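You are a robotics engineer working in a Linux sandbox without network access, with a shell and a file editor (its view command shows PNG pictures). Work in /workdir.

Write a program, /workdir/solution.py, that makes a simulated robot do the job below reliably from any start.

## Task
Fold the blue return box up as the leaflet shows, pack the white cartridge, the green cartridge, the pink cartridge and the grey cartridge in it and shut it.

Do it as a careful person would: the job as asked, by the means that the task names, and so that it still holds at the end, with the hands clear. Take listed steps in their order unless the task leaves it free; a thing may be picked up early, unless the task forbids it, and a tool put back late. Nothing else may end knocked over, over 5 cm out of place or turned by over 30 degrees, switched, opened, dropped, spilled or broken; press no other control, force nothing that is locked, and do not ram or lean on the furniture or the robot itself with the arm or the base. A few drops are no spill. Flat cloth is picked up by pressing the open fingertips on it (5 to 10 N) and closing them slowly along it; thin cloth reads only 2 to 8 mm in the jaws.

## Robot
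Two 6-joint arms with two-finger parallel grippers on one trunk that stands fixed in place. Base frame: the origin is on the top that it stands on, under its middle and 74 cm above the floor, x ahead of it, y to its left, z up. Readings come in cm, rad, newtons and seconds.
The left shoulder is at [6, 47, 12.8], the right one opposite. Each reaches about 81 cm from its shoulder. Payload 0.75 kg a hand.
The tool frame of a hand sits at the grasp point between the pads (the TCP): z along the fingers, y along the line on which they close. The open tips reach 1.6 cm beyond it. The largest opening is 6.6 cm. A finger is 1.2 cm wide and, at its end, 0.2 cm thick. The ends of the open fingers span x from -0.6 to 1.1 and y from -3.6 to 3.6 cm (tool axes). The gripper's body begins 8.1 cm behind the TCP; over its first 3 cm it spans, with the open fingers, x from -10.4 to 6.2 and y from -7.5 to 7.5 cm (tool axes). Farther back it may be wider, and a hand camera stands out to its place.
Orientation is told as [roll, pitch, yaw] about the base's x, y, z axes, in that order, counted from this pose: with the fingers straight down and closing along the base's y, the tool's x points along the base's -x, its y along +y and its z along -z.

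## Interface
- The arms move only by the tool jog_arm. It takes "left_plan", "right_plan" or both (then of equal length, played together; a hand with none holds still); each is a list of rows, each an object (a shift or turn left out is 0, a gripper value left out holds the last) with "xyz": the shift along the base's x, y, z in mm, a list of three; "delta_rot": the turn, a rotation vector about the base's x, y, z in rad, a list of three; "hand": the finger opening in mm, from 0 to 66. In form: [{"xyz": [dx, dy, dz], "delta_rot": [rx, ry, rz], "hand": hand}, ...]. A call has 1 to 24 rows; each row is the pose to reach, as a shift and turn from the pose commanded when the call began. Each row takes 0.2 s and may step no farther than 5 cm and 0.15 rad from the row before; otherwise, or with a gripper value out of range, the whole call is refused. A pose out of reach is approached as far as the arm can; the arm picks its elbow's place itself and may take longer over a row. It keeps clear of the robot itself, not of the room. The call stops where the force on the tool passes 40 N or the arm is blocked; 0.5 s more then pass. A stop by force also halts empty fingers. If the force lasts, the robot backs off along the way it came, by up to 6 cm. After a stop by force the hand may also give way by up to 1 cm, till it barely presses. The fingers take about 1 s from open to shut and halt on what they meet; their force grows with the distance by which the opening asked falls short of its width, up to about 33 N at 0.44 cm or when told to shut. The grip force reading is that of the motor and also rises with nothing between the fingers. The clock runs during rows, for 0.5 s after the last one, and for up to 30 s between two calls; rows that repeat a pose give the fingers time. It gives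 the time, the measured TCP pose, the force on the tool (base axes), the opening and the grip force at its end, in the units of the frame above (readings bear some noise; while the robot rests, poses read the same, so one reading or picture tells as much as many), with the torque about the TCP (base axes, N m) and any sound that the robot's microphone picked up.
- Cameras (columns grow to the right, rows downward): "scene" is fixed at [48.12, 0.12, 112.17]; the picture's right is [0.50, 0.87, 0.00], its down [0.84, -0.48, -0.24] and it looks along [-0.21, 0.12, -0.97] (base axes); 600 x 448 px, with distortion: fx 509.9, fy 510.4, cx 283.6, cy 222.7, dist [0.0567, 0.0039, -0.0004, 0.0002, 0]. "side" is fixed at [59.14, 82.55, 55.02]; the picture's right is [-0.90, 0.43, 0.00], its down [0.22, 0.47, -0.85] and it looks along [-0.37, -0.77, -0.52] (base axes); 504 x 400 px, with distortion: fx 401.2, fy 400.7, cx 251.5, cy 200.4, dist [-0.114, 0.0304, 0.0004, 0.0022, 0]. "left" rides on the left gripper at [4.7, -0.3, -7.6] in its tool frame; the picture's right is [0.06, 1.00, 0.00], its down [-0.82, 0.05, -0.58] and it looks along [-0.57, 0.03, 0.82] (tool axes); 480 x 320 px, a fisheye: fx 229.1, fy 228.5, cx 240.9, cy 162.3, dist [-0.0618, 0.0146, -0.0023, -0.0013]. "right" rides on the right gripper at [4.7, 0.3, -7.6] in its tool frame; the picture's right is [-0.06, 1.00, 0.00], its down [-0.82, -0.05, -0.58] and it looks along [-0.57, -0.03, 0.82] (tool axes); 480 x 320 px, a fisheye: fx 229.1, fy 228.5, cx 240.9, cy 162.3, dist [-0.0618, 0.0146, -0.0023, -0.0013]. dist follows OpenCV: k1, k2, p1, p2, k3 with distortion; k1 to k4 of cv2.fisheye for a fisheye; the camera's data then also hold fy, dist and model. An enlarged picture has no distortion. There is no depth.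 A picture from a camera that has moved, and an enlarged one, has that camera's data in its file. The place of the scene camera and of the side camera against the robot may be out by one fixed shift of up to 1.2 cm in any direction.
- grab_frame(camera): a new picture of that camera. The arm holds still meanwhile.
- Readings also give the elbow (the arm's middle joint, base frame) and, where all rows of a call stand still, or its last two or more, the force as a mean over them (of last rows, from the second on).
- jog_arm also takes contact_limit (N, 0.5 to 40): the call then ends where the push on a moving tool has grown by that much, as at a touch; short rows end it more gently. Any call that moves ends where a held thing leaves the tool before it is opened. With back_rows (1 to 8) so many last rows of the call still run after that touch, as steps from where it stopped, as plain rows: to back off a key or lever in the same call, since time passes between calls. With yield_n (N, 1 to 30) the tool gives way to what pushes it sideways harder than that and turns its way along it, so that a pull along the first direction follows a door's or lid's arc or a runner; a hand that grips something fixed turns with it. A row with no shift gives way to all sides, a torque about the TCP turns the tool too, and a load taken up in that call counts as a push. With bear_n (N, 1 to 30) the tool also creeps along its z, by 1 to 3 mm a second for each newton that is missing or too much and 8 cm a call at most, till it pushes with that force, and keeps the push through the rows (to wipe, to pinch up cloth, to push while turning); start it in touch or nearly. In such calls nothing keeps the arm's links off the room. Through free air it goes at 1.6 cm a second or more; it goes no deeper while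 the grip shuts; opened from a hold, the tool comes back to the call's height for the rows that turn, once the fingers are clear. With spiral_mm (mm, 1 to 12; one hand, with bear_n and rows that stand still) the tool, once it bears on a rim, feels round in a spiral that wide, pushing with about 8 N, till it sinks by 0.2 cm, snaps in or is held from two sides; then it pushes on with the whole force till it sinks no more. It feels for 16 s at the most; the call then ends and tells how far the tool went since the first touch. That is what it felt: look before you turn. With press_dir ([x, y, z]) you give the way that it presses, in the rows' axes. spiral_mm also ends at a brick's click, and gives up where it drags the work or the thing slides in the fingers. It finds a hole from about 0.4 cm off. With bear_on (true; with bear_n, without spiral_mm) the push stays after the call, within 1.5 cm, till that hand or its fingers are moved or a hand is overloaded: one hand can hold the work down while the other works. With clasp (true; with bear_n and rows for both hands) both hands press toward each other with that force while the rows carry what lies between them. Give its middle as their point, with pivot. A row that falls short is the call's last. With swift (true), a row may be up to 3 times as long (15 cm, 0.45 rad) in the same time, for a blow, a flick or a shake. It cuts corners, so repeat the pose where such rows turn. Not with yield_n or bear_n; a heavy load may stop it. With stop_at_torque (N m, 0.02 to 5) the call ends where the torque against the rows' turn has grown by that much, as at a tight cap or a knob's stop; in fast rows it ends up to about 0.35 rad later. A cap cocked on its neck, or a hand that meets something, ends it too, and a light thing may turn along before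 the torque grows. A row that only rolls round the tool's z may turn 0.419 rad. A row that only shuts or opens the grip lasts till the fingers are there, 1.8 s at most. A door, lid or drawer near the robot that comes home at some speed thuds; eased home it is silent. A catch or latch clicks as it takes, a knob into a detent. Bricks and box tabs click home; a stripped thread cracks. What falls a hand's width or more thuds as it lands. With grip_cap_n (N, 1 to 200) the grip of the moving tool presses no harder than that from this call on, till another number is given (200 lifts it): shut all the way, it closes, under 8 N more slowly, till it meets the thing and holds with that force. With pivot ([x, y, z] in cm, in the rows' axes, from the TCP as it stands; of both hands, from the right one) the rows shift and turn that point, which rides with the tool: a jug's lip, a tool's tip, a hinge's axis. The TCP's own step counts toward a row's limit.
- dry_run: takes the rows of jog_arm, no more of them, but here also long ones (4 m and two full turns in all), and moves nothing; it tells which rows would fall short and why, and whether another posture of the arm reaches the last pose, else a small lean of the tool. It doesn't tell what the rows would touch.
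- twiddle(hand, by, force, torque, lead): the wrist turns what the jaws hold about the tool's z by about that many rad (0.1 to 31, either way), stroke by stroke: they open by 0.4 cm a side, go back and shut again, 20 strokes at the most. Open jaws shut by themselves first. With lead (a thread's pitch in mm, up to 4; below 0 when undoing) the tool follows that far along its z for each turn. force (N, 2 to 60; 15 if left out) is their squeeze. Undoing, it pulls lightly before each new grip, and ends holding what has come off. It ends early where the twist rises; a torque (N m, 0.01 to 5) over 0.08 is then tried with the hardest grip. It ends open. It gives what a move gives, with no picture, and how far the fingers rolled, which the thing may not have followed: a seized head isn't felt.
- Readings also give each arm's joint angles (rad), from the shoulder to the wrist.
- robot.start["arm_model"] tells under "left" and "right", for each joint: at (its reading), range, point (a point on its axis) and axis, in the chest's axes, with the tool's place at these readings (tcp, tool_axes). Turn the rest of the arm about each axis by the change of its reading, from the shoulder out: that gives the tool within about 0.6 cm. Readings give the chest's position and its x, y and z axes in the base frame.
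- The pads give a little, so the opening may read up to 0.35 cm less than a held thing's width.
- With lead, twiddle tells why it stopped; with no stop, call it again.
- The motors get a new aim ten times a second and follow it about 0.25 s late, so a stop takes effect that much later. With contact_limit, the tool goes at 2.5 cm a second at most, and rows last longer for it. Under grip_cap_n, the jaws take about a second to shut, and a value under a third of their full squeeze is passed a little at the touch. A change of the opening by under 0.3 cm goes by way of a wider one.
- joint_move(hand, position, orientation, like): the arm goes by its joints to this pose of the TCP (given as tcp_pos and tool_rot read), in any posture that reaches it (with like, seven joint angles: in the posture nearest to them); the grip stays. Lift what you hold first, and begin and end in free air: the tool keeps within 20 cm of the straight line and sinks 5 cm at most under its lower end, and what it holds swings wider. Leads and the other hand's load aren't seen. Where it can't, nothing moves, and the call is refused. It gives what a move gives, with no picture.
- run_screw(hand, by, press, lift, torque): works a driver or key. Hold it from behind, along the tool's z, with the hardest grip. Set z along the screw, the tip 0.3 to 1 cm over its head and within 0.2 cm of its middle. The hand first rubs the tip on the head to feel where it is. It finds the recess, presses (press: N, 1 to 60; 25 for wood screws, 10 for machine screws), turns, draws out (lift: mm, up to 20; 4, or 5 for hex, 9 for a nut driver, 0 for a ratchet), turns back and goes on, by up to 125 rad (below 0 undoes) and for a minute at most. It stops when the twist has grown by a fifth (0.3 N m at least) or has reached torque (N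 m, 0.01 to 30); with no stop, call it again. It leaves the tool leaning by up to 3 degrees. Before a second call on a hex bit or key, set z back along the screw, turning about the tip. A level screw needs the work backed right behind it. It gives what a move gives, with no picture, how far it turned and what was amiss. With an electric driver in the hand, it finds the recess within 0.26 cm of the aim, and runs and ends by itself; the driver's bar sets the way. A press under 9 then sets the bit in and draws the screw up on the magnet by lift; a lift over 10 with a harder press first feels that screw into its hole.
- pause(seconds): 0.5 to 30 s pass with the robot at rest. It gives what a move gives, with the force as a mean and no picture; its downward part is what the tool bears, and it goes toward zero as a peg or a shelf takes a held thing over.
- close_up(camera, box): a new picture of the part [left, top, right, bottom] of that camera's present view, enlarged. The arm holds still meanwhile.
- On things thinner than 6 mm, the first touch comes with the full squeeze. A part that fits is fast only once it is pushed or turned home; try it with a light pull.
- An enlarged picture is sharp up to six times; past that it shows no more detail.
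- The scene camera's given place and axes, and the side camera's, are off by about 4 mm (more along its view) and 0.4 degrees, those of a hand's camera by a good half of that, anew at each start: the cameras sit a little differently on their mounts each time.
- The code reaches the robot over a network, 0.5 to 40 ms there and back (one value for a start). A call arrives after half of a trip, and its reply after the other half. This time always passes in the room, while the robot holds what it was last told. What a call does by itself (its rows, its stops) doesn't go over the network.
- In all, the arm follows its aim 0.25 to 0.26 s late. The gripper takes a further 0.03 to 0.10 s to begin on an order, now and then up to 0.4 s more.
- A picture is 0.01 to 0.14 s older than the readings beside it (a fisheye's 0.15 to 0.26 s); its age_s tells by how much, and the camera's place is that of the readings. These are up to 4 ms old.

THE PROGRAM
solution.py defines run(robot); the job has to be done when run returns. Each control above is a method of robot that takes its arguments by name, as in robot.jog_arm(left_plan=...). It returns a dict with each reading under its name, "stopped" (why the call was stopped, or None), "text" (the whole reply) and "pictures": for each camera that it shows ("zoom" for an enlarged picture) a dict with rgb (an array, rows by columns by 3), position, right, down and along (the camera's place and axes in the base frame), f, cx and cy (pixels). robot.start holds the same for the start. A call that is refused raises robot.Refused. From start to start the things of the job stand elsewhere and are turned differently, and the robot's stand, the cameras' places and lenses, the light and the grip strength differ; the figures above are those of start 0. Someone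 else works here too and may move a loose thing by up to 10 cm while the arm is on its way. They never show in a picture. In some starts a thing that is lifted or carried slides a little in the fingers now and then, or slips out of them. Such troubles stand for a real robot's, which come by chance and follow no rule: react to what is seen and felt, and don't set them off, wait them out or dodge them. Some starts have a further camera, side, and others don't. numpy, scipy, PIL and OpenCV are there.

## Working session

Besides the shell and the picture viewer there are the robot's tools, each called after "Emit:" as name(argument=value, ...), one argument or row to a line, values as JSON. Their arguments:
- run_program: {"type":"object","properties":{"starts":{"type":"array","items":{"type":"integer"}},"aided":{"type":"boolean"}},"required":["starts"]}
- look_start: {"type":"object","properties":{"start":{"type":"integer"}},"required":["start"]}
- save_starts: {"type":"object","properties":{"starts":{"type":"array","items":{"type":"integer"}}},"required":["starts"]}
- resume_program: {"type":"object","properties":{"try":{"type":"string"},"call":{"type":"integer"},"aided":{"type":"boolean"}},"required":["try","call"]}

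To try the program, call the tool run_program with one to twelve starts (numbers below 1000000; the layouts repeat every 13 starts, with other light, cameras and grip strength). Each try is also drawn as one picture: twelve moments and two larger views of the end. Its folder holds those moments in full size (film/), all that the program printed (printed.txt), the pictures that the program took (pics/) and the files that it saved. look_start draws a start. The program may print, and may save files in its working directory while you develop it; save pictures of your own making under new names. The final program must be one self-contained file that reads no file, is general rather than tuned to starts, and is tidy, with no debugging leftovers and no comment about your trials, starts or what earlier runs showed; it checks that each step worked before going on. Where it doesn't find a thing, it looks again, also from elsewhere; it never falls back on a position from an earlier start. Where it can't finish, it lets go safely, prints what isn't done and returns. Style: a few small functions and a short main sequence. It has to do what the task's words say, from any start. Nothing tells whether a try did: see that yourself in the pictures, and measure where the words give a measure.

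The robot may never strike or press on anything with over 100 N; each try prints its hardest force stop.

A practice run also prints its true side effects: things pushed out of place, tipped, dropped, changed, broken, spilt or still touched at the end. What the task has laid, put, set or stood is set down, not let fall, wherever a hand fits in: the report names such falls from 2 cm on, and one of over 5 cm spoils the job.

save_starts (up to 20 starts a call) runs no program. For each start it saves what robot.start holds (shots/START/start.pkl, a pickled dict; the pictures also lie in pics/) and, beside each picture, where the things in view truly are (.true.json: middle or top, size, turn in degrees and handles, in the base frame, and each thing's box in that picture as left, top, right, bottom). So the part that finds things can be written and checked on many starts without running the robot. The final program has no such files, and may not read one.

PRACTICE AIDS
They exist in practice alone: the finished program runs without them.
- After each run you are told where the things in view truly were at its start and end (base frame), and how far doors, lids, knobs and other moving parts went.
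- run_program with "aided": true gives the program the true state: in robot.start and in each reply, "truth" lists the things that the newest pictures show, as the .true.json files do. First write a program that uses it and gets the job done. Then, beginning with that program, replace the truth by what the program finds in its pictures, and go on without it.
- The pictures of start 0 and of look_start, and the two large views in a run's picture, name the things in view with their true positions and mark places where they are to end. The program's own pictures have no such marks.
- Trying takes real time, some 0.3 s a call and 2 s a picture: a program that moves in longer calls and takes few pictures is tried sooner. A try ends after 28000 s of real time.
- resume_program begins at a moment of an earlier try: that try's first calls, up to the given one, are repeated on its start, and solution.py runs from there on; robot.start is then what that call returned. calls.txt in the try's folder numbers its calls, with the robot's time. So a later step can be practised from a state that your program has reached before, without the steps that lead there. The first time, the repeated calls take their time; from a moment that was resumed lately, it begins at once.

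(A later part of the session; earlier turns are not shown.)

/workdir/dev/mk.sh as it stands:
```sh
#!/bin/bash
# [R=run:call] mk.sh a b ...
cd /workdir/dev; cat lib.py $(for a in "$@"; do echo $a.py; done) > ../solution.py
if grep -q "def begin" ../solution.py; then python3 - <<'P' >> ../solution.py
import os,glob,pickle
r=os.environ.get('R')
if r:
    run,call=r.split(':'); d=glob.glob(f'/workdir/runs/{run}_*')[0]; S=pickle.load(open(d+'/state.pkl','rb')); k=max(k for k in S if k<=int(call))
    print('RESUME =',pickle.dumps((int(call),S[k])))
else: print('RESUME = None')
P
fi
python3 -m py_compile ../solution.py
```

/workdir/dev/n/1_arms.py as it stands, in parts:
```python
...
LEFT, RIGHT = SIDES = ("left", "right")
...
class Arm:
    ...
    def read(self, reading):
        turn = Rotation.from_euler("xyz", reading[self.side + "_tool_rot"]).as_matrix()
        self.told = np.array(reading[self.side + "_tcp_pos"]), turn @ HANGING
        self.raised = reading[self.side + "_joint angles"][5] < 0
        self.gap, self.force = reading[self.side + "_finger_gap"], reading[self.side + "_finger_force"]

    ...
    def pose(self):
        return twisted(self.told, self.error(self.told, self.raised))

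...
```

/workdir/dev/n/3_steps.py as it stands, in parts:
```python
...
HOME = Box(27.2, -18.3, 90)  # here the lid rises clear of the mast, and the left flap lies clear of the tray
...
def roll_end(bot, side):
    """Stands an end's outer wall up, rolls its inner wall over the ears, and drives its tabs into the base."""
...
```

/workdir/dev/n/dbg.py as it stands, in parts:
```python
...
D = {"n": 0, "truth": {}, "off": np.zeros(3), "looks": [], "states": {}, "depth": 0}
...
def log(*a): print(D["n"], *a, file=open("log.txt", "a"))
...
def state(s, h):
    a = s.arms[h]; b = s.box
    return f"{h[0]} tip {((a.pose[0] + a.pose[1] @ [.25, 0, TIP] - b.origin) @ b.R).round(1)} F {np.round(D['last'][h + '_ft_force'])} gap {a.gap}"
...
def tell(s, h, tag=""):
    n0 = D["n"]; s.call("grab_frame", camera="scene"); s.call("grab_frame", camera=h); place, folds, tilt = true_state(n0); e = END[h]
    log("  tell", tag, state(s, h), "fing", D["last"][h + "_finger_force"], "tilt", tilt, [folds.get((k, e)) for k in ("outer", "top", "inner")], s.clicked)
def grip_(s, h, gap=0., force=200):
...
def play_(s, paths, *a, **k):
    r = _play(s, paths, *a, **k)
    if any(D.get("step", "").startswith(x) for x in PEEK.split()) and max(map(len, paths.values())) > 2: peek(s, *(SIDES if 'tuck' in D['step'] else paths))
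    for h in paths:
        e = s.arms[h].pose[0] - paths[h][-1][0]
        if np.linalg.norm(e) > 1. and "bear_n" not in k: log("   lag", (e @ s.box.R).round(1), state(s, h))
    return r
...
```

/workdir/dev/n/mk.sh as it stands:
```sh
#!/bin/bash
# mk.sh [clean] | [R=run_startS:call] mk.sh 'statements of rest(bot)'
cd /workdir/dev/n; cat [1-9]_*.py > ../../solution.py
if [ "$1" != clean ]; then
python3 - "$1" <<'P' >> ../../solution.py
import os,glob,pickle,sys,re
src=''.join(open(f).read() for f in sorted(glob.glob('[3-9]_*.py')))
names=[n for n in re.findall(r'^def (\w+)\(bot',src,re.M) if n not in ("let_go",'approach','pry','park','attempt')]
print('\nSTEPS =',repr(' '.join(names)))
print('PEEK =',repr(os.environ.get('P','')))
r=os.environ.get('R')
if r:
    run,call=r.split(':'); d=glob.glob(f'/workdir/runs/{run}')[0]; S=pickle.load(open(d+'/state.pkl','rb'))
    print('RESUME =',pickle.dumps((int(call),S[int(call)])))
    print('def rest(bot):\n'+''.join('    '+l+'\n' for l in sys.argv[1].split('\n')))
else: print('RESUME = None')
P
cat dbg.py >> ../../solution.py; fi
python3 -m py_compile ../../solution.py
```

```bash
cd /workdir
dev/n/lg.sh 087_start13 | head -150
```

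```text
0 >> get_ready[] t 0
0 >> find_blank[] t 0
1 >> square_up[] t 0
4 look [26.1 -10.3 69.2] 
11 bear 4 l tip [14.8 0.1 0.3] F [0 0 9] gap 0.0
17 bear 4 r tip [-21.1 0.1 0.6] F [-0 1 8] gap 0.0
20 lag [-0.3 0.5 -0.9] l tip [5.8 3.1 11.7] F [-1 3 -8] gap 6.59
23 look [26.3 -18 89.8] 
23 >> calibrate_scene[] t 31
24 >> calibrate['right'] t 31
55 bear 6 r tip [-21 -0.1 0.5] F [-1 -3 20] gap 0.0
55 >> calibrate['left'] t 68
74 >> fold_walls[] t 91
74 >> fold_wall[1] t 91
74 >> pry_ear[1] t 91
86 bear 2 l tip [15.6 9.2 3.2] F [-1 9 7] gap 6.58
93 look l [26.2 -19.1 91] be+=18/17
101 grip 0.0 l tip [11.3 10.2 1] F [-2 10 3] gap 0.16
105 grip 3 l tip [11.6 6.6 3.7] F [1 -5 -5] gap 3.01
109 look l [26.2 -18.9 91] be+=0/3 B=67 L=1
109 >> fold_wall[-1] t 140
109 >> pry_ear[-1] t 140
121 bear 2 l tip [15.8 -9.5 3.2] F [-3 5 8] gap 6.55
123 lag [0.7 -0.9 -0.4] l tip [15.8 -10.6 2.3] F [-2 17 4] gap 1.28
128 look l [26.7 -19.1 89.6] fe+=22/21
136 grip 0.0 l tip [11.3 -10.8 0.9] F [5 -5 -2] gap 0.13
139 bear 18 l tip [11.2 -4.6 2.7] F [-5 12 21] gap 0.45
141 grip 3 l tip [12.1 -6.1 4.3] F [-0 1 -0] gap 3.0
145 look l [26.4 -18.5 90.3] L=2 fe+=0/0 F=81 fe-=/-6
146 >> fold_left_end[] t 197
146 >> hold_box['right', '.', 8] t 197
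146 >> hold_front['right', 1] t 197
148 look [26.5 -18.6 90.1] F=81/81
152 look r [26.4 -18.6 89.9] B=67/65
155 grip 0.0 r tip [-2.4 -6.7 2.7] F [10 7 -1] gap 0.18
155 >> drag['right', '.'] t 206
156 look [26.4 -18.7 89.6] F=90/89
157 bear 8 r tip [-2.1 -6.8 2.7] F [4 2 12] gap 0.19
157 >> push_ears['left'] t 209
173 look l [26.6 -18.6 91] be+=66/66 B=67/68 fe+=73/75
173 >> pry_end[] t 232
185 bear 2 l tip [23.1 -0.2 3.1] F [-0 0 6] gap 6.58
192 look l [26.9 -18.9 91.2] i+=11/12
192 >> lift_end['left'] t 256
210 >> look_at_flap['left'] t 279
213 look l [26.9 -18.8 90.7] B=67/61 fe+=73/88 i+=7/13 o+=46/44 t+=6/4
215 >> drag['right', '.'] t 288
219 look [28.2 -4.1 89.8] 
219 >> release['right'] t 294
221 grip 4.0 r tip [-2.1 -6.3 2.8] F [-2 -3 -2] gap 3.95
222 >> hold_box['left', '.', 10] t 299
222 >> hold_front['left', 1] t 299
224 look [28.2 -3.8 89.5] err [0.3 0.1 0.5] fe+=73/77 F=90/81
229 look l [28.3 -3.8 89.6] err [0.4 0.1 0.6]
232 grip 0.0 l tip [2.6 -6.4 2.8] F [8 -13 -0] gap 0.2
232 >> drag['left', '.'] t 312
233 look [28 -3.8 89.2] tilt 1 SUP 85.0 fe+=73/84 F=90/88 o+=46/40
234 bear 10 l tip [2.4 -6.7 2.6] F [7 -10 11] gap 0.2
234 >> push_ears['right'] t 314
236 look [28.3 -4.2 89.2] 
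250 look r [28.7 -3.9 87.8] B=68 o+=46/36 be-=66/66 fe-=74/74
250 >> lie_across_ears[] t 339
255 bear 2 r tip [-9.1 3.8 7.5] F [1 -1 6] gap 6.02
257 bear 7 r tip [-8.9 -0.4 6.8] F [-12 -4 10] gap 5.96
258 look [28.7 -4 87.8] be+=66/88 B=90 o+=46/33 be-=66/72 fe-=74/68
258 >> release['left'] t 354
260 grip 4.0 l tip [2.9 -6.6 2.7] F [-4 4 -0] gap 4.0
261 lag [0 -0.2 -1.1] l tip [16.8 -9.1 12.4] F [11 -11 -0] gap 4.0
261 >> crease_ears['left'] t 360
271 look l [28.8 -4 88.3] fe+=73/83
286 look l [28.9 -3.8 87.7] be+=87 fe+=85 o+=33
295 look l [29.4 -3.6 85.6] be+=86 fe+=89 be-=66/68
295 >> roll_end['left'] t 408
297 look [29.4 -3.6 85.5] B=90/91
302 look l [29.1 -3.6 85.4] err [-0.3 0.1 -0.6]
306 lag [0.6 -0.2 -0.8] l tip [10.6 -0.7 5.1] F [-8 18 4] gap 5.39
309 lag [-0.6 -0.3 1.8] l tip [9.4 -0.9 6.2] F [-8 15 19] gap 3.83
311 grip 6.6 l tip [9.5 -1 6.4] F [-4 6 -2] gap 6.59
313 >> look_at_flap['left'] t 434
316 look l [29.7 -6.2 85.3] MOVED 2.7 L=2/-0 i+=35/13 o+=52 t+=33/54 be-=66/103 fe-=74/118
316 FAILED roll_end the end wall springs open
316 >> roll_end['left'] t 435
334 ! stopped in row 4 (left hand): the held thing left the tool
335 grip 0 l tip [10.9 -0.9 3.2] F [-4 7 -7] gap 1.55
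336 ! heard: click, click
336 bear 18 l tip [10.8 -1.5 2.4] F [0 -1 18] gap 1.47
337 lag [-0.2 0.1 1] l tip [10.7 -1.4 3.5] F [-1 2 -1] gap 1.26
338 lag [-0.2 0.1 1.1] l tip [10.6 -1.4 3.5] F [0 -0 1] gap 4.26
338 grip 4.26 l tip [10.6 -1.4 3.5] F [0 -0 1] gap 4.26
340 lag [-0.4 0.4 0.8] l tip [22.7 -0.1 10.5] F [2 -2 4] gap 6.55
340 >> look_at_flap['left'] t 474
343 look l [30 -6.2 84] i+=90 o+=87 t+=89/80
343 >> press_end['left', -1, 14] t 474
350 bear 14 l tip [9.3 -1.5 6.5] F [-3 6 16] gap 0.0
351 >> fold_right_end[] t 491
351 >> hold_end[] t 491
354 look l [30 -6.2 83.9] be+=90 fe+=90 o+=90/90 t+=90/94
358 grip 0.0 l tip [10.6 -0.3 2.7] F [2 -4 8] gap 0.82
359 >> drag['left', '.'] t 502
360 look [30 -6.2 83.8] fe+=90/90 i+=90/87 fe-=74/74
363 look [27.2 3.5 89.8] err [-0 -0 -1.2] tilt 2
363 >> tilt_box[-1] t 506
364 >> crease_ears['right'] t 508
373 look r [27.1 3.6 89.8] be-=66/66
387 look r [27.1 3.5 89.6] be-=82 fe-=86/86 o-=1
398 look r [27 3.5 89.5] be-=86 o-=0
398 >> roll_end['right'] t 556
398 >> lift_end['right'] t 556
412 >> tilt_box[4] t 570
414 >> tilt_box[-1] t 573
417 >> look_at_flap['right'] t 583
420 look r [27 3.7 89.6] o-=45 t-=14/27 i-=13/1
441 ! stopped in row 4 (right hand): the held thing left the tool
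442 grip 0 r tip [-10.8 0 3.1] F [5 9 -2] gap 2.09
443 bear 18 r tip [-10.7 -0.3 2.7] F [2 0 20] gap 2.0
445 grip 4.77 r tip [-10.5 -0.2 3.4] F [1 2 0] gap 4.74
447 >> look_at_flap['right'] t 624
450 look r [26.9 3.4 89.1] o-=50 t-=47/57 i-=68/58
450 FAILED roll_end the end wall springs open
450 >> roll_end['right'] t 624
460 look r [26.9 3.3 89.1] o-=50/52
472 grip 0 r tip [-10.9 -0.5 2.9] F [6 11 0] gap 1.5
473 ! heard: click, click
473 bear 18 r tip [-10.8 -0.8 2.3] F [-1 -1 18] gap 1.52
475 grip 4.44 r tip [-10.8 -0.7 3] F [-5 -11 -2] gap 4.44
477 >> look_at_flap['right'] t 665
480 look r [26.9 3.3 89] o-=88 t-=89/80 i-=90
480 >> press_end['right', -1, 14] t 666
487 bear 14 r tip [-9 -1 6.6] F [-1 -4 18] gap 0.02
490 >> pack[] t 686
490 >> drag['left', '.'] t 686
491 look [26.9 3.3 89] be-=90 fe-=90 o-=90 t-=90 i-=90/85
494 look [27.7 -1.4 144] err [0.2 -0.3 0]
494 >> release['left', 3] t 691
496 grip 3 l tip [11.1 -0.3 2.7] F [-2 3 -1] gap 3.08
497 >> survey[] t 697
499 look [26.9 -1.5 144.3] err [-0.3 -0.1 0.3] be-=90/90 o-=90/90 t-=90/94
500 >> pick[[33.0, 44.7]] t 699
510 grip 0.0 l tip [22.4 -40.9 1] F [-0 0 7] gap 3.38
511 >> put_in['.'] t 713
513 lag [0.1 -0.2 -1.3] l tip [-4.6 3.1 8.5] F [-13 24 -5] gap 3.37
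516 look l [27.2 -1.4 144.2] fe-=90/90
517 lag [0.2 -0.4 -1.2] l tip [-4.5 2.9 3.1] F [2 -6 5] gap 3.37
523 bear 2 l tip [-4.6 3.2 1.2] F [4 -5 5] gap 3.37
524 grip 4.4 l tip [-4.5 3.3 1.1] F [6 -12 2] gap 4.36
525 >> survey[] t 734
529 >> pick[[29.6, 31.7]] t 736
538 grip 0.0 l tip [17.5 -28.1 1] F [6 -3 10] gap 3.28
539 >> put_in['.'] t 749
540 lag [-0 -0.1 -1.1] l tip [1.7 3.2 8.7] F [-8 17 -4] gap 3.28
```

```bash
cd /workdir; for s in 15 20 21 22 24; do echo "=== $s"; dev/n/lg.sh 087_start$s | awk '/>> lift_end/{p=1} /pack|>> hold_box|>> hold_end|>> drag/{p=0} />> crease_ears/{p=1} p' | grep -v ">> look_at_flap\|>> tilt\|grip 6.6\|grip 4\.\|held thing\|>> press_end" | cut -c1-120; done
```

```text
=== 15
185 >> lift_end['left'] t 258
206 look l [26.1 -18.6 90.1] B=67/60 fe+=74/88 i+=7/15 o+=46/44 t+=5/1
258 >> crease_ears['left'] t 365
260 look [29 -4 88.8] fe-=71/67
268 look l [29 -4 88.8] o+=46/2
281 look l [29.2 -3.9 88.3] be+=86 fe+=86 o+=11
281 >> roll_end['left'] t 394
281 >> lift_end['left'] t 394
301 look l [29.4 -6.5 89] MOVED 2.6 L=2/-0 i+=0/0 o+=36 t+=1/1 be-=67/111 fe-=71/116
323 grip 0 l tip [10.6 -0.3 3] F [5 -15 2] gap 2.16
324 bear 18 l tip [10.6 -0.4 2.6] F [0 -5 19] gap 2.16
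326 lag [0 -0.2 1] l tip [10.7 -0.6 3.6] F [-4 6 -1] gap 4.77
331 look l [29.5 -6.2 88.8] i+=64/57 o+=51 t+=47/56 be-=67/107 fe-=71/100
331 FAILED roll_end the end wall springs open
331 >> roll_end['left'] t 462
341 look l [29.5 -6.1 88.9] o+=51/51
353 grip 0 l tip [10.9 -0.6 3.8] F [9 -18 -1] gap 1.32
354 bear 18 l tip [10.9 -1 2.8] F [1 -1 17] gap 1.32
356 lag [-0.1 0.1 1] l tip [10.8 -0.9 3.8] F [-4 8 -3] gap 4.23
358 lag [-0.4 0 1] l tip [22.7 -0.4 10.6] F [-0 -1 4] gap 6.6
361 look l [29.4 -5.9 89.2] i+=90 o+=88 t+=89/79 fe-=71/90
362 lag [-0.4 0.4 0.9] l tip [13.7 -0.6 9.4] F [-7 7 2] gap 0.0
365 ! heard: click, click
365 bear 14 l tip [9.2 -1.2 6.5] F [-5 7 18] gap 0.0
366 >> fold_right_end[] t 518
380 >> crease_ears['right'] t 536
404 look r [27.3 3.5 91.5] be-=82 fe-=86/87 o-=1
415 look r [27.3 3.5 91.4] be-=85
415 >> roll_end['right'] t 585
415 >> lift_end['right'] t 585
432 look r [27.6 3.8 93] o-=45 t-=14/27 i-=14/1
453 grip 0 r tip [-10.7 -0.3 3] F [4 9 0] gap 2.1
454 bear 18 r tip [-10.7 -0.6 2.6] F [-1 -1 19] gap 2.11
461 look r [27.6 3.5 93] o-=50 t-=46/57 i-=69/59
461 FAILED roll_end the end wall springs open
461 >> roll_end['right'] t 648
471 look r [27.6 3.5 92.9] o-=50/52
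483 grip 0 r tip [-10.9 -0.5 3] F [2 5 -0] gap 1.48
484 ! heard: click, click
484 bear 18 r tip [-10.9 -0.9 2.3] F [-2 -4 17] gap 1.55
491 look r [27.6 3.4 93] o-=88 t-=89/80 i-=90
496 bear 14 r tip [-9.3 -1.4 6.6] F [-4 -5 18] gap 0.0
=== 20
180 >> lift_end['left'] t 247
199 look l [28.1 -19.6 90.5] B=69/61 fe+=75/88 i+=6/13 o+=47/45 t+=4/1
252 >> crease_ears['left'] t 355
260 look l [28.9 -4.1 88.3] fe+=75/84
272 look l [29.1 -4 87.5] be+=86 fe+=85 o+=31
272 >> roll_end['left'] t 383
274 look [29 -4 87.6] B=89/91
292 ! the left forearm leant on something, up to 15 N
293 ! the left forearm leant on something, up to 17 N
293 lag [-0.9 0.4 0.6] l tip [9.8 -0.1 3.9] F [9 -27 6] gap 2.5
294 ! the left forearm leant on something, up to 5 N
294 lag [-0.9 0.4 0.6] l tip [9.8 -0.1 3.9] F [8 -25 5] gap 2.5
294 grip 0 l tip [9.8 -0.1 3.9] F [8 -25 5] gap 2.5
295 ! the left forearm leant on something, up to 8 N
295 bear 18 l tip [9.9 -0.2 3.3] F [1 -13 23] gap 2.49
296 lag [0.3 -0.3 1] l tip [10.1 -0.5 4.4] F [-4 5 2] gap 2.16
297 lag [0.4 -0.5 1] l tip [10.3 -0.7 4.4] F [-4 7 1] gap 5.17
297 grip 5.16 l tip [10.3 -0.7 4.4] F [-4 7 1] gap 5.17
298 lag [1 -0.5 -0.8] l tip [12 -1 9.2] F [9 -17 1] gap 5.16
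302 look l [29.2 -3.8 88.4] tilt 1 F=90/92 i+=38/40 o+=51 t+=34/57 be-=66/70 fe-=69/55
302 FAILED roll_end the end wall springs open
302 >> roll_end['left'] t 423
304 look [28.8 -3.8 89.3] err [-0.4 -0.2 1.3] tilt 1
311 look l [29.1 -3.7 88.4] tilt 1 o+=51/51
319 lag [-0.2 -0.3 1.3] l tip [9.7 -0.8 4.9] F [-7 14 6] gap 3.98
320 lag [-0.4 -0.3 1.1] l tip [9.6 -0.8 4.3] F [-5 10 4] gap 3.8
321 lag [-0.6 -0.1 0.9] l tip [9.9 -0.7 4.1] F [-5 9 0] gap 3.52
323 grip 0 l tip [10.8 -0.9 4.1] F [8 -11 -0] gap 1.32
324 bear 18 l tip [10.7 -1.2 3.7] F [-0 2 20] gap 1.23
331 look l [29.2 -3.7 87.6] tilt 1 i+=65/62 o+=47 t+=54/54
331 FAILED roll_end the end wall springs open
331 >> roll_end['left'] t 462
333 look [29 -3.7 88.8] err [-0.4 -0.1 0.8] tilt 1 L=2/-2
341 look l [29.4 -3.7 87.7] tilt 1
348 lag [-0 -0.3 1] l tip [10 -0.8 5.5] F [-7 13 0] gap 4.2
349 lag [-0.1 -0.3 1.3] l tip [9.8 -0.9 4.9] F [-7 12 4] gap 4.15
350 lag [-0.3 -0.4 1.7] l tip [9.8 -0.9 4.8] F [-6 11 7] gap 3.95
354 lag [-0.2 -0.3 1.4] l tip [22.8 -0.8 11] F [1 -2 4] gap 6.57
357 look l [29.3 -3.6 87.3] tilt 1 i+=90 o+=77 t+=90/53 w+=/4
357 FAILED roll_end the end wall springs open
357 FAILED fold_left_end the end wall springs open
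360 lag [-0.1 -0.5 1] l tip [28.5 -1 19] F [2 -2 -7] gap 6.57
=== 21
182 >> lift_end['left'] t 249
201 look l [27.8 -18.9 89.5] B=68/61 fe+=72/88 i+=8/14 o+=45/44 t+=6/1
253 >> crease_ears['left'] t 355
261 look l [28.9 -4 88.6] o+=45/2
276 look l [29 -3.9 87.8] be+=84 fe+=86 o+=12
285 look l [29.1 -3.9 87.9] be+=85
295 look l [28.9 -4 89] be+=88 be-=64/75
295 >> roll_end['left'] t 415
295 >> lift_end['left'] t 415
315 look l [29.2 -7.9 88.9] err [0.3 -3.6 0.9] MOVED 4.0 i+=14/14 o+=22 t+=14/17 be-=64/77 fe-=75/75
315 FAILED lift_end the end flap does not stay up
315 >> lift_end['left'] t 440
317 look [29.3 -6.3 88.7] err [0.3 -2 0.7] SUP 64.0 o+=22/44
325 look l [29.2 -5.9 88.7] err [0.3 -1.6 0.7] SUP 66.5
336 look l [29.3 -4.4 88.5] i+=17/14 o+=50 t+=18/25
338 look [29.3 -4.3 88.5] err [0.3 0 0.5]
346 look l [29.3 -4.3 88.5] err [0.3 0 0.5] o+=50/48
358 grip 0 l tip [10.7 -0.2 2.9] F [3 -11 -1] gap 2.11
359 bear 18 l tip [10.7 -0.5 2.3] F [1 -1 19] gap 2.07
366 look l [29.3 -4.2 88.2] i+=66/60 o+=49 t+=48/56
366 FAILED roll_end the end wall springs open
366 >> roll_end['left'] t 511
368 look [29.3 -4.2 88.1] err [0.3 -0.1 0.1] L=1/-1
374 look l [29.3 -4.2 88.2] o+=49/52
386 grip 0 l tip [10.9 -0.6 3.5] F [10 -17 -0] gap 1.42
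387 bear 18 l tip [10.9 -1 2.5] F [1 2 16] gap 1.41
394 look l [29.3 -5 87.9] err [0.2 -0.9 -0.1] tilt 2 i+=55 o+=79 t+=43/76 fe-=75/78
394 FAILED roll_end the end wall springs open
394 >> roll_end['left'] t 550
396 look [29.4 -4.2 87.7] tilt 2 SUP 89.5
404 look l [29.3 -4.3 87.9] tilt 2 o+=79/90
415 lag [0.3 0.2 -1] l tip [11.1 -0.3 2.3] F [9 -19 -1] gap 2.28
416 grip 0 l tip [11.1 -0.3 2.4] F [6 -14 -1] gap 1.64
417 bear 18 l tip [11.1 -0.8 1.3] F [1 0 17] gap 1.68
424 look l [29.4 -4.3 87.3] tilt 2 i+=87 o+=87 t+=87/78
431 ! heard: click, click
431 bear 14 l tip [9.1 -1.4 6.6] F [-2 5 17] gap 0.0
432 >> fold_right_end[] t 609
445 >> crease_ears['right'] t 625
455 look r [27.1 3.5 90.8] be-=64/65
468 look r [27.1 3.5 90.6] be-=82 fe-=85/86 o-=1
478 look r [27.1 3.5 90.6] be-=86
478 >> roll_end['right'] t 672
478 >> lift_end['right'] t 672
501 look r [27.3 3.6 91.4] o-=45 t-=12/24 i-=12/1
522 grip 0 r tip [-10.6 -0.3 3] F [4 12 -2] gap 2.31
523 bear 18 r tip [-10.6 -0.5 2.4] F [-1 0 20] gap 2.3
525 grip 5.0 r tip [-10.5 -0.6 3.3] F [-6 -10 0] gap 5.06
530 look r [27.3 3.3 91.2] o-=50 t-=49/57 i-=64/55
530 FAILED roll_end the end wall springs open
530 >> roll_end['right'] t 742
537 look r [27.3 3.1 91.1] o-=50/52
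549 grip 0 r tip [-10.7 -0.7 3.3] F [7 12 1] gap 1.53
550 ! heard: click, click
550 bear 18 r tip [-10.6 -1 2.4] F [-0 -2 17] gap 1.37
557 look r [27.3 3.2 91] o-=88 t-=86/80 i-=87
564 bear 14 r tip [-9.1 -1.2 6.6] F [-6 -8 18] gap 0.0
=== 22
181 >> lift_end['left'] t 255
199 look l [26.5 -18.3 91.5] B=65/59 fe+=69/87 i+=7/13 o+=45/44 t+=5/2
251 >> crease_ears['left'] t 361
253 look [28.7 -3.7 87.7] 
274 look l [29.1 -3.6 87.3] be+=103 fe+=85 o+=31
274 >> roll_end['left'] t 392
276 look [29.1 -3.6 87.3] B=89/92
289 lag [-0.1 -0.4 1.4] l tip [9.8 -0.9 6.5] F [-10 18 16] gap 4.06
290 lag [-0.3 -0.4 2.3] l tip [9.7 -0.9 6.8] F [-10 20 23] gap 3.85
297 look l [29.4 -5.9 87.1] MOVED 2.4 L=-8/-10 i+=23/13 o+=51 t+=24/36 be-=65/107 fe-=74/121
297 FAILED roll_end the end wall springs open
297 >> roll_end['left'] t 420
315 lag [-0.1 0.2 -1.1] l tip [10.8 -0.3 2.2] F [-4 8 -2] gap 2.38
316 grip 0 l tip [10.9 -0.4 2.3] F [8 -14 0] gap 1.66
317 bear 18 l tip [10.9 -0.9 1.6] F [-1 5 18] gap 1.65
318 lag [-0.2 0 1] l tip [10.7 -0.9 2.7] F [-6 17 -0] gap 1.45
319 lag [-0.5 0.2 1.1] l tip [10.4 -0.8 2.7] F [-2 4 -1] gap 4.45
321 lag [-0.3 0.5 0.8] l tip [22.7 -0 10.5] F [0 -0 5] gap 6.61
324 look l [29.5 -5.9 86.6] i+=58/64 o+=49 t+=49/44
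324 FAILED roll_end the end wall springs open
324 >> roll_end['left'] t 460
333 look l [29.5 -5.9 86.7] o+=49/51
345 grip 0 l tip [10.9 -0.6 2.7] F [3 -5 -0] gap 1.55
346 bear 18 l tip [10.8 -0.9 2] F [1 0 18] gap 1.63
353 look l [29.5 -5.7 86.7] i+=64/68 o+=50 t+=45/44 fe-=74/114
353 FAILED roll_end the end wall springs open
353 FAILED fold_left_end the end wall springs open
=== 24
180 >> lift_end['left'] t 249
194 lag [0.3 -0.1 -1.1] l tip [8.6 -0.6 10.1] F [-10 25 5] gap 6.63
198 look l [27.2 -18.9 94.5] B=67/60 fe+=75/88 i+=8/13 o+=44/44 t+=6/2
251 >> crease_ears['left'] t 355
253 look [28.8 -1.8 87] err [-0.1 2.3 0]
261 look l [28.9 -4 87.6] MOVED 2.2
284 look l [29 -3.9 86.9] be+=102 fe+=86 o+=29
284 >> roll_end['left'] t 393
286 look [29.1 -3.9 86.8] B=91/92
299 lag [1.6 -1.2 -0.5] l tip [11.1 -1.7 4.5] F [-4 33 2] gap 4.17
301 lag [1 -0.4 -0.6] l tip [12.1 -2.1 3.9] F [4 8 0] gap 6.39
306 look l [29.8 -7.4 84.4] MOVED 3.6 B=91/89 L=1/-8 F=90/85 i+=3/2 o+=46 t+=1/1 be-=67/123 fe-=71/88 w-=/12
306 FAILED roll_end the end wall springs open
306 >> roll_end['left'] t 419
327 grip 0 l tip [10.6 -0.4 3] F [9 -20 2] gap 1.94
328 bear 18 l tip [10.6 -0.7 2.2] F [2 -4 17] gap 1.85
329 lag [0.1 -0.1 1.4] l tip [10.7 -0.8 3.6] F [-10 21 -4] gap 1.25
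330 lag [0 -0.1 1.5] l tip [10.6 -0.9 3.7] F [-6 13 -2] gap 4.25
335 look l [30.2 -7.3 84] L=1/-11 i+=90 o+=87 t+=90/69 be-=67/116 fe-=71/85 w+=/12
342 bear 14 l tip [9.1 -1.3 6.8] F [-2 7 17] gap 0.03
343 FAILED roll_end the end wall's tabs have not clicked home
343 >> roll_end['left'] t 479
345 look [30.4 -7.4 83.6] err [0.3 -0.1 -0.4]
350 look l [30.4 -7.4 83.8] err [0.3 -0 -0.2] o+=87/90
361 lag [0.2 0.1 -1.2] l tip [11 -0.4 2.1] F [8 -15 -3] gap 2.3
362 lag [0.2 0.1 -1.1] l tip [11.1 -0.4 2.2] F [1 -2 0] gap 1.61
362 grip 0 l tip [11.1 -0.4 2.2] F [1 -2 0] gap 1.61
363 bear 18 l tip [11 -1 1.2] F [3 -3 16] gap 1.68
364 lag [-0.2 -0 1.4] l tip [10.9 -1 2.5] F [-4 11 -4] gap 1.33
365 lag [-0.2 0 1.4] l tip [10.8 -0.9 2.6] F [-3 8 -2] gap 4.33
367 lag [-0.3 0.3 1] l tip [22.8 -0.2 10.7] F [-0 -1 4] gap 6.6
370 look l [30.4 -7.3 83.7] err [0.3 -0 0.7] t+=90/79
374 ! heard: click, click
374 bear 14 l tip [9.2 -1.4 6.5] F [-4 9 18] gap 0.0
375 >> fold_right_end[] t 528
391 >> crease_ears['right'] t 547
414 look r [27.1 3.4 90.4] be-=81 fe-=87/87 o-=0
422 look r [27.1 3.4 90.4] be-=85 o-=-0
430 look r [27 3.3 89.9] be-=88 fe-=81/87 o-=-1
430 >> roll_end['right'] t 607
430 >> lift_end['right'] t 607
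450 look r [27.1 3.6 90.7] o-=47 t-=13/26 i-=11/1
460 look r [27.1 3.5 90.5] o-=47/45
472 grip 0 r tip [-10.7 -0.5 3.1] F [4 12 -1] gap 2.11
473 bear 18 r tip [-10.7 -0.7 2.6] F [-1 -2 18] gap 2.09
480 look r [27.1 3.2 90.6] o-=88 t-=90/70 i-=90 w-=/9
487 bear 14 r tip [-9.1 -1.5 6.5] F [-5 -7 18] gap 0.0
488 FAILED roll_end the end wall's tabs have not clicked home
488 >> roll_end['right'] t 692
490 look [27 0.3 90.3] err [-0 -2.9 0.3] SUP 35.0 MOVED 2.9 t-=90/57 i-=90/57
497 look r [27.1 1.5 90.5] err [0.1 -1.7 0.5]
504 lag [0.9 -0.2 1.6] r tip [-9.1 -0.7 6.1] F [-6 -5 10] gap 4.38
511 look r [26.8 3.2 90.9] F=90/89 o-=51 t-=46/53 i-=67/62
511 FAILED roll_end the end wall springs open
511 >> roll_end['right'] t 717
513 look [26.7 3.3 91.2] err [-0.3 0.3 0.2] SUP 79.0
521 look r [26.6 3.5 90.8] err [-0.4 0.4 0.8] o-=51/52
533 grip 0 r tip [-11.1 -1.1 3] F [0 0 -1] gap 1.55
534 ! heard: click, click
534 bear 18 r tip [-10.9 -1.6 2.3] F [-2 -4 18] gap 1.54
541 look r [26.9 3.3 90.8] o-=88 t-=89/80 i-=90
547 bear 14 r tip [-9.2 -1.1 6.6] F [-3 -8 17] gap 0.01
```

```bash
cd /workdir/dev/n; python3 - <<'E'
s=open('dbg.py').read()
s=s.replace("""    for h in paths:
        e = s.arms[h].pose[0] - paths[h][-1][0]""","""    if D.get("tell") in paths and max(map(len, paths.values())) > 2: tell(s, D["tell"])
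    for h in paths:
        e = s.arms[h].pose[0] - paths[h][-1][0]""")
s=s.replace("""    log("  tell", tag, state(s, h), "fing", D["last"][h + "_finger_force"], "tilt", tilt, [folds.get((k, e)) for k in ("outer", "top", "inner")], s.clicked)""",
"""    f = lambda *ks: "/".join("-" if folds.get(k) is None else f"{folds[k]:.0f}" for k in ks)
    log("  tell", tag, state(s, h), "f", D["last"][h + "_finger_force"], f"tilt {tilt}" if tilt else "", "" if place is None else (place + D["off"] - s.box.place).round(1),
        "oti", f(*[(k, e) for k in ("outer", "top", "inner")]), "FB", f("front", "back"), "ears", f(("front ear", e), ("back ear", e)), "CLICK" * s.clicked)""")
open('dbg.py','w').write(s)
E
R=087_start13:420 ./mk.sh "$(cat <<'E'
D["tell"]=RIGHT
roll_end(bot, RIGHT)
E
)"
```

```text
(no output)
```

Emit:
resume_program(
  try="087_start13",
  call=420,
  aided=true,
)

```text
start 13: the program ran to its end; ended at 635 s after 77 calls; force stops 0; side effects: filter box right side is still touched; filter box right inner is still touched; picture: runs/088_start13/film.png
truly, at the start (base frame, cm): blue return box middle [26.3, -10.1, 0.2], turned 69.0 degrees; white cartridge middle [33.4, 44.7, 1.5], turned 168.0 degrees; blue return box inside top [26.0, -9.9, 0.3], turned 69.0 degrees; green cartridge middle [31.7, 38.2, 1.5], turned 162.0 degrees; pink cartridge middle [30.0, 31.8, 1.5], turned 168.0 degrees; grey cartridge middle [28.3, 25.3, 1.5], turned 162.0 degrees; small filter tray middle [30.8, 35.0, 0.6], turned 165.0 degrees; blue return box left front ear middle [30.5, -26.1, 0.2], turned to -0.0 degrees (shut 90.0, open 0.0); blue return box left inner wall middle [18.9, -29.6, 0.2], turned to 0.0 degrees (shut 90.0, open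 0.0); blue return box left wall top middle [20.1, -26.4, 0.2], turned to 0.0 degrees (shut 90.0, open 0.0); blue return box left outer wall middle [21.3, -23.2, 0.2], turned to 0.0 degrees (shut 90.0, open 0.0); blue return box right inner wall middle [33.8, 9.5, 0.2], turned to 0.0 degrees (shut 90.0, open 0.0); blue return box front wall middle [35.5, -13.6, 0.2], turned to 0.0 degrees (shut 90.0, open 0.0); blue return box right wall top middle [32.6, 6.3, 0.2], turned to 0.0 degrees (shut 90.0, open 0.0); blue return box right back ear middle [22.1, 6.0, 0.2], turned to 0.0 degrees (shut 90.0, open 0.0); blue return box right lid wing middle [12.3, 8.2, 0.2], turned to 0.0 degrees (shut 90.0, open 0.0)
truly, at the end (base frame, cm): blue return box middle [27.1, 3.4, 0.2], turned 89.0 degrees; white cartridge middle [33.4, 44.7, 1.5], turned 168.0 degrees; blue return box inside top [26.7, 3.4, 0.3], turned 89.0 degrees; green cartridge middle [31.7, 38.2, 1.5], turned 162.0 degrees; pink cartridge middle [30.0, 31.8, 1.5], turned 168.0 degrees; grey cartridge middle [28.3, 25.3, 1.5], turned 162.0 degrees; blue return box right outer wall middle [27.3, 14.2, 3.3], turned to 90.2 degrees (shut 90.0, open 0.0); blue return box right inner wall middle [27.3, 13.6, 3.3], turned to 87.1 degrees (shut 90.0, open 0.0); blue return box right wall top middle [27.3, 13.9, 6.4], turned to 93.3 degrees (shut 90.0, open 0.0); blue return box right front ear middle [31.0, 13.9, 3.2], turned to 89.8 degrees (shut 90.0, open 0.0); blue return box right back ear middle [23.7, 14.0, 3.1], turned to 89.8 degrees (shut 90.0, open 0.0); blue return box left wall top middle [27.0, -7.1, 6.4], turned to 93.9 degrees (shut 90.0, open 0.0); blue return box left lid wing middle [20.3,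 -8.5, 13.1], turned to -1.1 degrees (shut 90.0, open 0.0); blue return box left outer wall middle [27.0, -7.4, 3.3], turned to 89.6 degrees (shut 90.0, open 0.0); blue return box left inner wall middle [27.0, -6.7, 3.3], turned to 85.4 degrees (shut 90.0, open 0.0); blue return box left front ear middle [30.7, -7.2, 3.2], turned to 89.6 degrees (shut 90.0, open 0.0)
truly, parts that move: blue return box left front ear turns from 90 (shut) to 0 (open) degrees: -0 at the start, -19.4 to 126.1 on the way, 89.6 at the end; blue return box left inner wall turns from 90 (shut) to 0 (open) degrees: 0 at the start, 0 to 109.8 on the way, 85.4 at the end; blue return box left wall top turns from 90 (shut) to 0 (open) degrees: 0 at the start, -0.4 to 98.4 on the way, 93.9 at the end; blue return box left outer wall turns from 90 (shut) to 0 (open) degrees: 0 at the start, -5.7 to 90.5 on the way, 89.6 at the end; blue return box right inner wall turns from 90 (shut) to 0 (open) degrees: 0 at the start, 0 to 110 on the way, 87.1 at the end; blue return box front wall turns from 90 (shut) to 0 (open) degrees: 0 at the start, 0 to 92.1 on the way, 88.8 at the end; blue return box right wall top turns from 90 (shut) to 0 (open) degrees: 0 at the start, -0.2 to 99.4 on the way, 93.3 at the end; blue return box right back ear turns from 90 (shut) to 0 (open) degrees: 0 at the start, -21.7 to 126 on the way, 89.8 at the end
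calls 497
```

```bash
cd /workdir; dev/n/lg.sh 088_start13 | cut -c1-150
```

```text
421 >> roll_end['right'] t 584
423 look [27 3.6 89.6] be+=90/90 B=90/91 L=2 fe+=90/90 F=90/89 i+=90/86 o+=90/90 t+=90/94 be-=86 fe-=86 o-=45 t-=14/27 i-=13/1
426 tell r tip [-24.2 -0.4 6] F [2 1 5] gap 5.44 f 0.0 [-0 -0.2 0.4] oti -/27/1 FB 89/91 ears -/-
434 tell r tip [-18.2 -0.5 5.3] F [-6 -8 3] gap 5.44 f 0.1 [-0 -0.2 -0.5] oti 46/27/1 FB -/- ears 86/88
437 tell r tip [-14.8 -0.5 5.4] F [-7 -9 3] gap 5.44 f 0.4 [-0 -0.2 -0.5] oti 70/30/2 FB -/- ears 88/89
440 tell r tip [-12.4 -0.5 5.6] F [-7 -9 4] gap 5.44 f 0.0 [-0 -0.2 -0.5] oti 87/30/2 FB -/- ears 89/90
443 tell r tip [-10.2 -0.6 5.5] F [-6 -12 5] gap 5.44 f 0.1 [-0 -0.2 -0.5] oti 90/60/8 FB -/- ears 90/90
446 tell r tip [-9.5 -0.5 4.7] F [-7 -8 2] gap 4.62 f 0.4 [-0.1 -0.2 -0.5] oti 88/95/9 FB -/- ears 90/90
449 tell r tip [-9.6 -0.5 4.8] F [-6 -8 2] gap 4.23 f 1.0 [-0.1 -0.3 -0.5] oti 88/98/17 FB -/- ears 90/90
452 tell r tip [-9.9 -0.6 4.1] F [-6 -9 2] gap 3.95 f 1.4 [-0.1 -0.3 -0.5] oti 89/98/37 FB -/- ears 90/90
455 tell r tip [-9.8 -0.4 3.1] F [-8 -12 1] gap 3.99 f 0.7 [-0.1 -0.3 -0.5] oti 89/98/47 FB -/- ears 90/90
458 tell r tip [-10.1 -0.4 2.6] F [-6 -12 0] gap 3.8 f 1.2 [-0.1 -0.3 -0.5] oti 89/98/56 FB -/- ears 90/90
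461 tell r tip [-10.4 -0.3 2.5] F [-4 -6 2] gap 3.24 f 7.5 [-0.1 -0.4 -0.5] oti 90/93/69 FB -/- ears 90/90
464 tell r tip [-10.9 -0.5 2.7] F [6 11 -2] gap 2.33 f 0.7 [-0 -0.3 0.5] oti 89/73/100 FB -/- ears 90/90
467 tell r tip [-11.1 -0.5 2.7] F [3 9 0] gap 1.55 f 9.7 [-0 -0.4 0.5] oti 90/70/110 FB -/- ears 90/90
467 grip 0 r tip [-11.1 -0.5 2.7] F [3 9 0] gap 1.55
468 ! heard: click, click
470 tell r tip [-11.1 -0.7 2.1] F [-0 -4 18] gap 1.54 f 10.1 [-0 -0.4 0.5] oti 90/80/101 FB -/- ears 90/90 CLICK
470 bear 18 r tip [-11.1 -0.7 2.1] F [-0 -4 18] gap 1.54
474 tell r tip [-10.9 -0.8 2.9] F [-2 -2 -1] gap 4.44 f 0.0 [-0 -0.4 0.5] oti 90/80/100 FB -/- ears 90/90 CLICK
474 grip 4.45 r tip [-10.9 -0.8 2.9] F [-2 -2 -1] gap 4.44
477 tell r tip [-11 -0.5 9.4] F [8 14 1] gap 4.44 f 0.0 [-0 -0.4 0.5] oti 90/80/100 FB -/- ears 90/- CLICK
480 tell r tip [-22.8 -0.4 10] F [1 2 4] gap 6.61 f 0.1 [-0 -0.4 0.5] oti -/80/- FB 89/91 ears -/- CLICK
480 >> look_at_flap['right'] t 620
483 look r [27 3.3 89.5] o-=88 t-=89/80 i-=90
483 >> press_end['right', -1, 14] t 621
486 tell r tip [-14 -0.3 8.7] F [-7 -7 1] gap 0.0 f 25.5 [-0 -0.1 0.5] oti 90/80/100 FB -/- ears 90/- CLICK
491 tell r tip [-9.8 -1.1 7.7] F [-7 -8 2] gap 0.0 f 25.4 [-0.1 -0.1 0.5] oti 90/80/100 FB -/- ears 90/90 CLICK
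494 tell r tip [-9.1 -1.4 6.5] F [-2 -5 17] gap 0.0 f 25.9 [-0.1 -0.1 0.5] oti 90/94/86 FB -/- ears 90/90 CLICK
494 bear 14 r tip [-9.1 -1.4 6.5] F [-2 -5 17] gap 0.0
497 tell r tip [-15.5 -0.9 12] F [8 7 -3] gap 0.0 f 25.5 [-0.2 -0.2 -0.5] oti 90/94/85 FB -/- ears 90/- CLICK
```

```bash
cd /workdir; for s in 15 21; do echo "=== $s"; grep -n "" runs/087_start$s/log.txt | sed -n '/>> lift_end/,/>> crease_ears/p' | head -48 | cut -d: -f2- | sed 's/  */ /g' | grep -v ">> look_at\|>> drag" | cut -c1-200; done
```

```text
=== 15
185 >> lift_end['left'] t 258
187 look [ 26.2 -18.6 90.2] err [0.1 0. 0.2] be+=65/65 B=67/66 L=2 fe+=74/76 F=90/92 i+=15/14 fe-=/-6
195 look l [ 26.2 -18.6 90.1] err [ 0.1 -0. 0.1] be+=65/65 B=67/66 L=2 fe+=74/76 F=90/92 i+=15/14 fe-=/-6
206 look l [ 26.1 -18.6 90.1] err [ 0.1 -0. 0.1] be+=65/65 B=67/60 L=2 fe+=74/88 F=90/91 i+=7/15 o+=46/44 t+=5/1 fe-=/-5
209 look [ 26.1 -18.5 90.2] err [0.1 0. 0.2] be+=65/65 B=67/60 L=2 fe+=74/88 F=90/91 i+=7 o+=46/44 t+=5 fe-=/-5
212 look [28.4 -4. 89.2] err [0.1 0.1 0.2] be+=65/65 B=67/60 L=2 fe+=74/88 F=90/91 i+=7 o+=46/44 t+=5 fe-=/-5
212 >> release['right'] t 295
214 grip 4.0 r tip [-2.4 -6.3 3.1] F [-3. -3. -2.] gap 3.98
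215 >> hold_box['left', '.', 10] t 301
215 >> hold_front['left', 1] t 301
217 look [28.3 -3.8 89.2] err [-0. 0.2 0.2] be+=65/65 B=67 L=2 fe+=74/78 F=90/81 i+=7/15 o+=46/44 t+=5/1 fe-=/-5
224 look l [28.3 -3.8 89.2] err [-0. 0.2 0.2] be+=65/65 B=67/60 L=2 fe+=74/78 F=90/81 i+=7/15 o+=46/44 t+=5/1 fe-=/-5
227 grip 0.0 l tip [ 2.4 -6.4 2.6] F [ 9. -13. -1.] gap 0.19
228 look [28.1 -3.8 89.6] err [ 0.1 0.1 -0.4] be+=65/65 B=67/60 L=2 fe+=74/85 F=90/89 i+=7/15 o+=46/41 t+=5/1 fe-=/-5
229 bear 10 l tip [ 2. -6.8 2.6] F [ 7. -9. 12.] gap 0.21
229 >> push_ears['right'] t 317
231 look [28.4 -4.3 89.5] err [0.1 0.1 0.5] be+=65/65 B=67/60 L=2 fe+=74/86 F=90/90 i+=7/15 o+=46/41 t+=5/1 fe-=/-5
239 look r [28.4 -4.3 89.6] err [0.1 0.1 0.6] be+=65/65 B=67/60 L=2 fe+=74/86 F=90/90 i+=7 o+=46/40 t+=5/1 fe-=/-5
245 look r [28.9 -4. 88.3] err [0.1 0.1 0.3] be+=65/65 B=67/68 L=2 fe+=74/88 F=90/92 i+=7 o+=46/36 t+=5 be-=67/66 fe-=71/71 
245 >> lie_across_ears[] t 342
252 bear 2 r tip [-9. 3.5 7.5] F [-5. -2. 5.] gap 6.02
254 bear 7 r tip [-8.8 -0.8 6.8] F [-11. -1. 10.] gap 6.01
255 look [28.9 -4.1 88.5] err [0.1 0.1 0.5] be+=65/73 B=90/92 L=2 fe+=74/76 F=90/91 i+=7 o+=46 t+=5 be-=67/76 fe-=71/70 
255 >> release['left'] t 358
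257 grip 4.0 l tip [ 2.4 -6.7 2.9] F [-7. 8. -1.] gap 3.99
258 lag [ 0.2 -0.2 -1.3] l tip [16.6 -9.3 12.3] F [ 11. -10. 0.] gap 3.99
258 >> crease_ears['left'] t 365
281 >> lift_end['left'] t 394
283 look [29.2 -4. 88.3] err [0.1 0.1 0.3] be+=86 B=90/92 L=2 fe+=86 F=90/89 i+=7/14 o+=11 t+=5/1 be-=67/76 fe-=71/66 
291 look l [29.1 -4. 88.4] err [0. 0.1 0.4] be+=86 B=90/92 L=2 fe+=86 F=90/89 i+=7/14 o+=11 t+=5/1 be-=67/76 fe-=71/66 
301 look l [29.4 -6.5 89. ] err [0. 0.1 0. ] MOVED 2.6 be+=86 B=90/92 L=2/-0 fe+=86 F=90/90 i+=0/0 o+=36 t+=1/1 be-=67/111 fe-=71/116 
303 look [29.4 -6.5 89. ] err [ 0. 0.1 -0. ] be+=86 B=90/92 L=2/-0 fe+=86 F=90/90 i+=0/0 o+=36 t+=1/1 be-=67/111 fe-=71/116 
311 look l [29.4 -6.5 89. ] err [ 0. 0.1 -0. ] be+=86 B=90/92 L=2/-0 fe+=86 F=90/90 i+=0/0 o+=36 t+=1/1 be-=67/111 fe-=71/116 
323 grip 0 l tip [10.6 -0.3 3. ] F [ 5. -15. 2.] gap 2.16
324 bear 18 l tip [10.6 -0.4 2.6] F [ 0. -5. 19.] gap 2.16
326 lag [ 0. -0.2 1. ] l tip [10.7 -0.6 3.6] F [-4. 6. -1.] gap 4.77
326 grip 4.76 l tip [10.7 -0.6 3.6] F [-4. 6. -1.] gap 4.77
331 look l [29.5 -6.2 88.8] err [ 0.1 0.1 -0.2] be+=86 B=90/91 L=2/-1 fe+=86 F=90/91 i+=64/57 o+=51 t+=47/56 be-=67/107 fe-=71/100 
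331 FAILED roll_end the end wall springs open
331 >> roll_end['left'] t 462
333 look [29.5 -6.2 88.8] err [ 0.1 0.1 -0.2] be+=86 B=90/91 L=2/-1 fe+=86 F=90/90 i+=64 o+=51 t+=47/56 be-=67/107 fe-=71/100 
341 look l [29.5 -6.1 88.9] err [ 0.1 0.1 -0.1] be+=86 B=90/91 L=2/-1 fe+=86 F=90/90 i+=64 o+=51/51 t+=47/56 be-=67/107 fe-=71/100 
351 ! stopped in row 4 (left hand): the held thing left the tool; the commanded pose is now the measured one
=== 21
182 >> lift_end['left'] t 249
184 look [ 27.9 -18.9 89.4] err [ 0. -0. 0.4] be+=66/66 B=68/67 L=1 fe+=72/74 F=90/92 i+=15/13 fe-=/-5
190 look l [ 27.9 -18.9 89.4] err [0. 0. 0.4] be+=66/66 B=68/67 L=1 fe+=72/74 F=90/92 i+=15/13 fe-=/-5
201 look l [ 27.8 -18.9 89.5] err [-0.1 0. 0.5] be+=66/66 B=68/61 L=1 fe+=72/88 F=90/92 i+=8/14 o+=45/44 t+=6/1 fe-=/-5
204 look [ 27.7 -18.8 89.5] err [-0.1 -0. 0.5] be+=66/66 B=68/61 L=1 fe+=72/88 F=90/92 i+=8 o+=45/44 t+=6 fe-=/-5
207 look [28.3 -4. 88.9] err [-0.1 0.1 -0.1] be+=66/66 B=68/61 L=1 fe+=72/88 F=90/92 i+=8 o+=45/44 t+=6 fe-=/-5
207 >> release['right'] t 285
209 grip 4.0 r tip [-2.2 -6.4 3. ] F [ 0. -2. -3.] gap 3.99
210 >> hold_box['left', '.', 10] t 291
210 >> hold_front['left', 1] t 291
212 look [28. -3.8 88.8] err [-0. 0.1 -0.2] SUP 82.0 be+=66/66 B=68 L=1 fe+=72/77 F=90/80 i+=8/14 o+=45/44 t+=6/1 fe-=/-5
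219 look l [28. -3.8 88.9] err [-0.1 0.1 -0.1] be+=66/66 B=68/61 L=1 fe+=72/77 F=90/80 i+=8/14 o+=45/44 t+=6/1 fe-=/-5
222 grip 0.0 l tip [ 2.5 -6.5 3.3] F [ 12. -18. -1.] gap 0.2
223 look [27.8 -3.7 89.2] err [-0. 0.1 0.2] tilt 1 be+=66/66 B=68/61 L=1 fe+=72/84 F=90/88 i+=8/14 o+=45/39 t+=6/1 fe-=/-5
224 bear 10 l tip [ 2.1 -6.9 3.1] F [ 7. -11. 12.] gap 0.2
224 >> push_ears['right'] t 307
226 look [28.1 -4.2 89.1] err [-0. 0.1 0.1] be+=66/66 B=68/61 L=1 fe+=72/86 F=90/90 i+=8/14 o+=45/39 t+=6/1 fe-=/-5
234 look r [28.1 -4.2 89.1] err [-0. 0.1 0.1] be+=66/66 B=68/61 L=1 fe+=72/86 F=90/90 i+=8 o+=45/39 t+=6/1 fe-=/-5
240 look r [28.6 -3.9 88.2] err [-0. 0.1 0.2] be+=66/66 B=69 L=1 fe+=72/88 F=90/91 i+=8 o+=45/36 t+=6/1 be-=64/65 fe-=75/75 
240 >> lie_across_ears[] t 332
247 bear 2 r tip [-8.9 3.5 8. ] F [ 2. -0. 6.] gap 6.01
249 bear 7 r tip [-8.6 -0.5 6.7] F [-11. -3. 12.] gap 5.98
250 look [28.6 -4.1 88.4] err [-0.1 -0.1 0.4] be+=66/72 B=91/92 L=1 fe+=72/74 F=90/91 i+=8 o+=45 t+=6 be-=64/73 fe-=75/74 
250 >> release['left'] t 349
252 grip 4.0 l tip [ 2.7 -6.7 3.3] F [-7. 10. -2.] gap 4.0
253 >> crease_ears['left'] t 355
295 >> lift_end['left'] t 415
297 look [28.8 -4. 88.9] err [ 0. 0.1 -0.1] be+=88 B=91/92 L=1 fe+=86 F=90/87 i+=8/14 o+=12 t+=6/1 be-=64/75 fe-=75/72 
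305 look l [28.8 -3.9 88.8] err [ 0.1 0.1 -0.2] be+=88 B=91/92 L=1 fe+=86 F=90/87 i+=8/14 o+=12 t+=6/1 be-=64/74 fe-=75/72 
315 look l [29.2 -7.9 88.9] err [ 0.3 -3.6 0.9] MOVED 4.0 be+=88 B=91/91 L=1 fe+=86 F=90/87 i+=14/14 o+=22 t+=14/17 be-=64/77 fe-=75/75 
315 FAILED lift_end the end flap does not stay up
315 >> lift_end['left'] t 440
317 look [29.3 -6.3 88.7] err [ 0.3 -2. 0.7] SUP 64.0 be+=88 B=91 L=1 fe+=86 F=90/87 i+=14/14 o+=22/44 t+=14/17 be-=64/77 fe-=75/75 
325 look l [29.2 -5.9 88.7] err [ 0.3 -1.6 0.7] SUP 66.5 be+=88 B=91 L=1 fe+=86 F=90/87 i+=14/14 o+=22/44 t+=14/17 be-=64/77 fe-=75/75 
336 look l [29.3 -4.4 88.5] err [ 0.2 -0. 0.5] be+=88 B=91/91 L=1 fe+=86 F=90/87 i+=17/14 o+=50 t+=18/25 be-=64/77 fe-=75/76 
338 look [29.3 -4.3 88.5] err [0.3 0. 0.5] be+=88 B=91/91 L=1 fe+=86 F=90/87 i+=17/14 o+=50 t+=18/25 be-=64/77 fe-=75/76 
346 look l [29.3 -4.3 88.5] err [0.3 0. 0.5] be+=88 B=91 L=1 fe+=86 F=90/87 i+=17/14 o+=50/48 t+=18/25 be-=64/77 fe-=75/76 
358 grip 0 l tip [10.7 -0.2 2.9] F [ 3. -11. -1.] gap 2.11
359 bear 18 l tip [10.7 -0.5 2.3] F [ 1. -1. 19.] gap 2.07
361 grip 4.67 l tip [10.7 -0.5 3.1] F [-3. 3. -1.] gap 4.66
366 look l [29.3 -4.2 88.2] err [ 0.2 -0.1 0.2] be+=88 B=91/92 L=1 fe+=86 F=90/88 i+=66/60 o+=49 t+=48/56 be-=64/76 fe-=75/74 
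366 FAILED roll_end the end wall springs open
```

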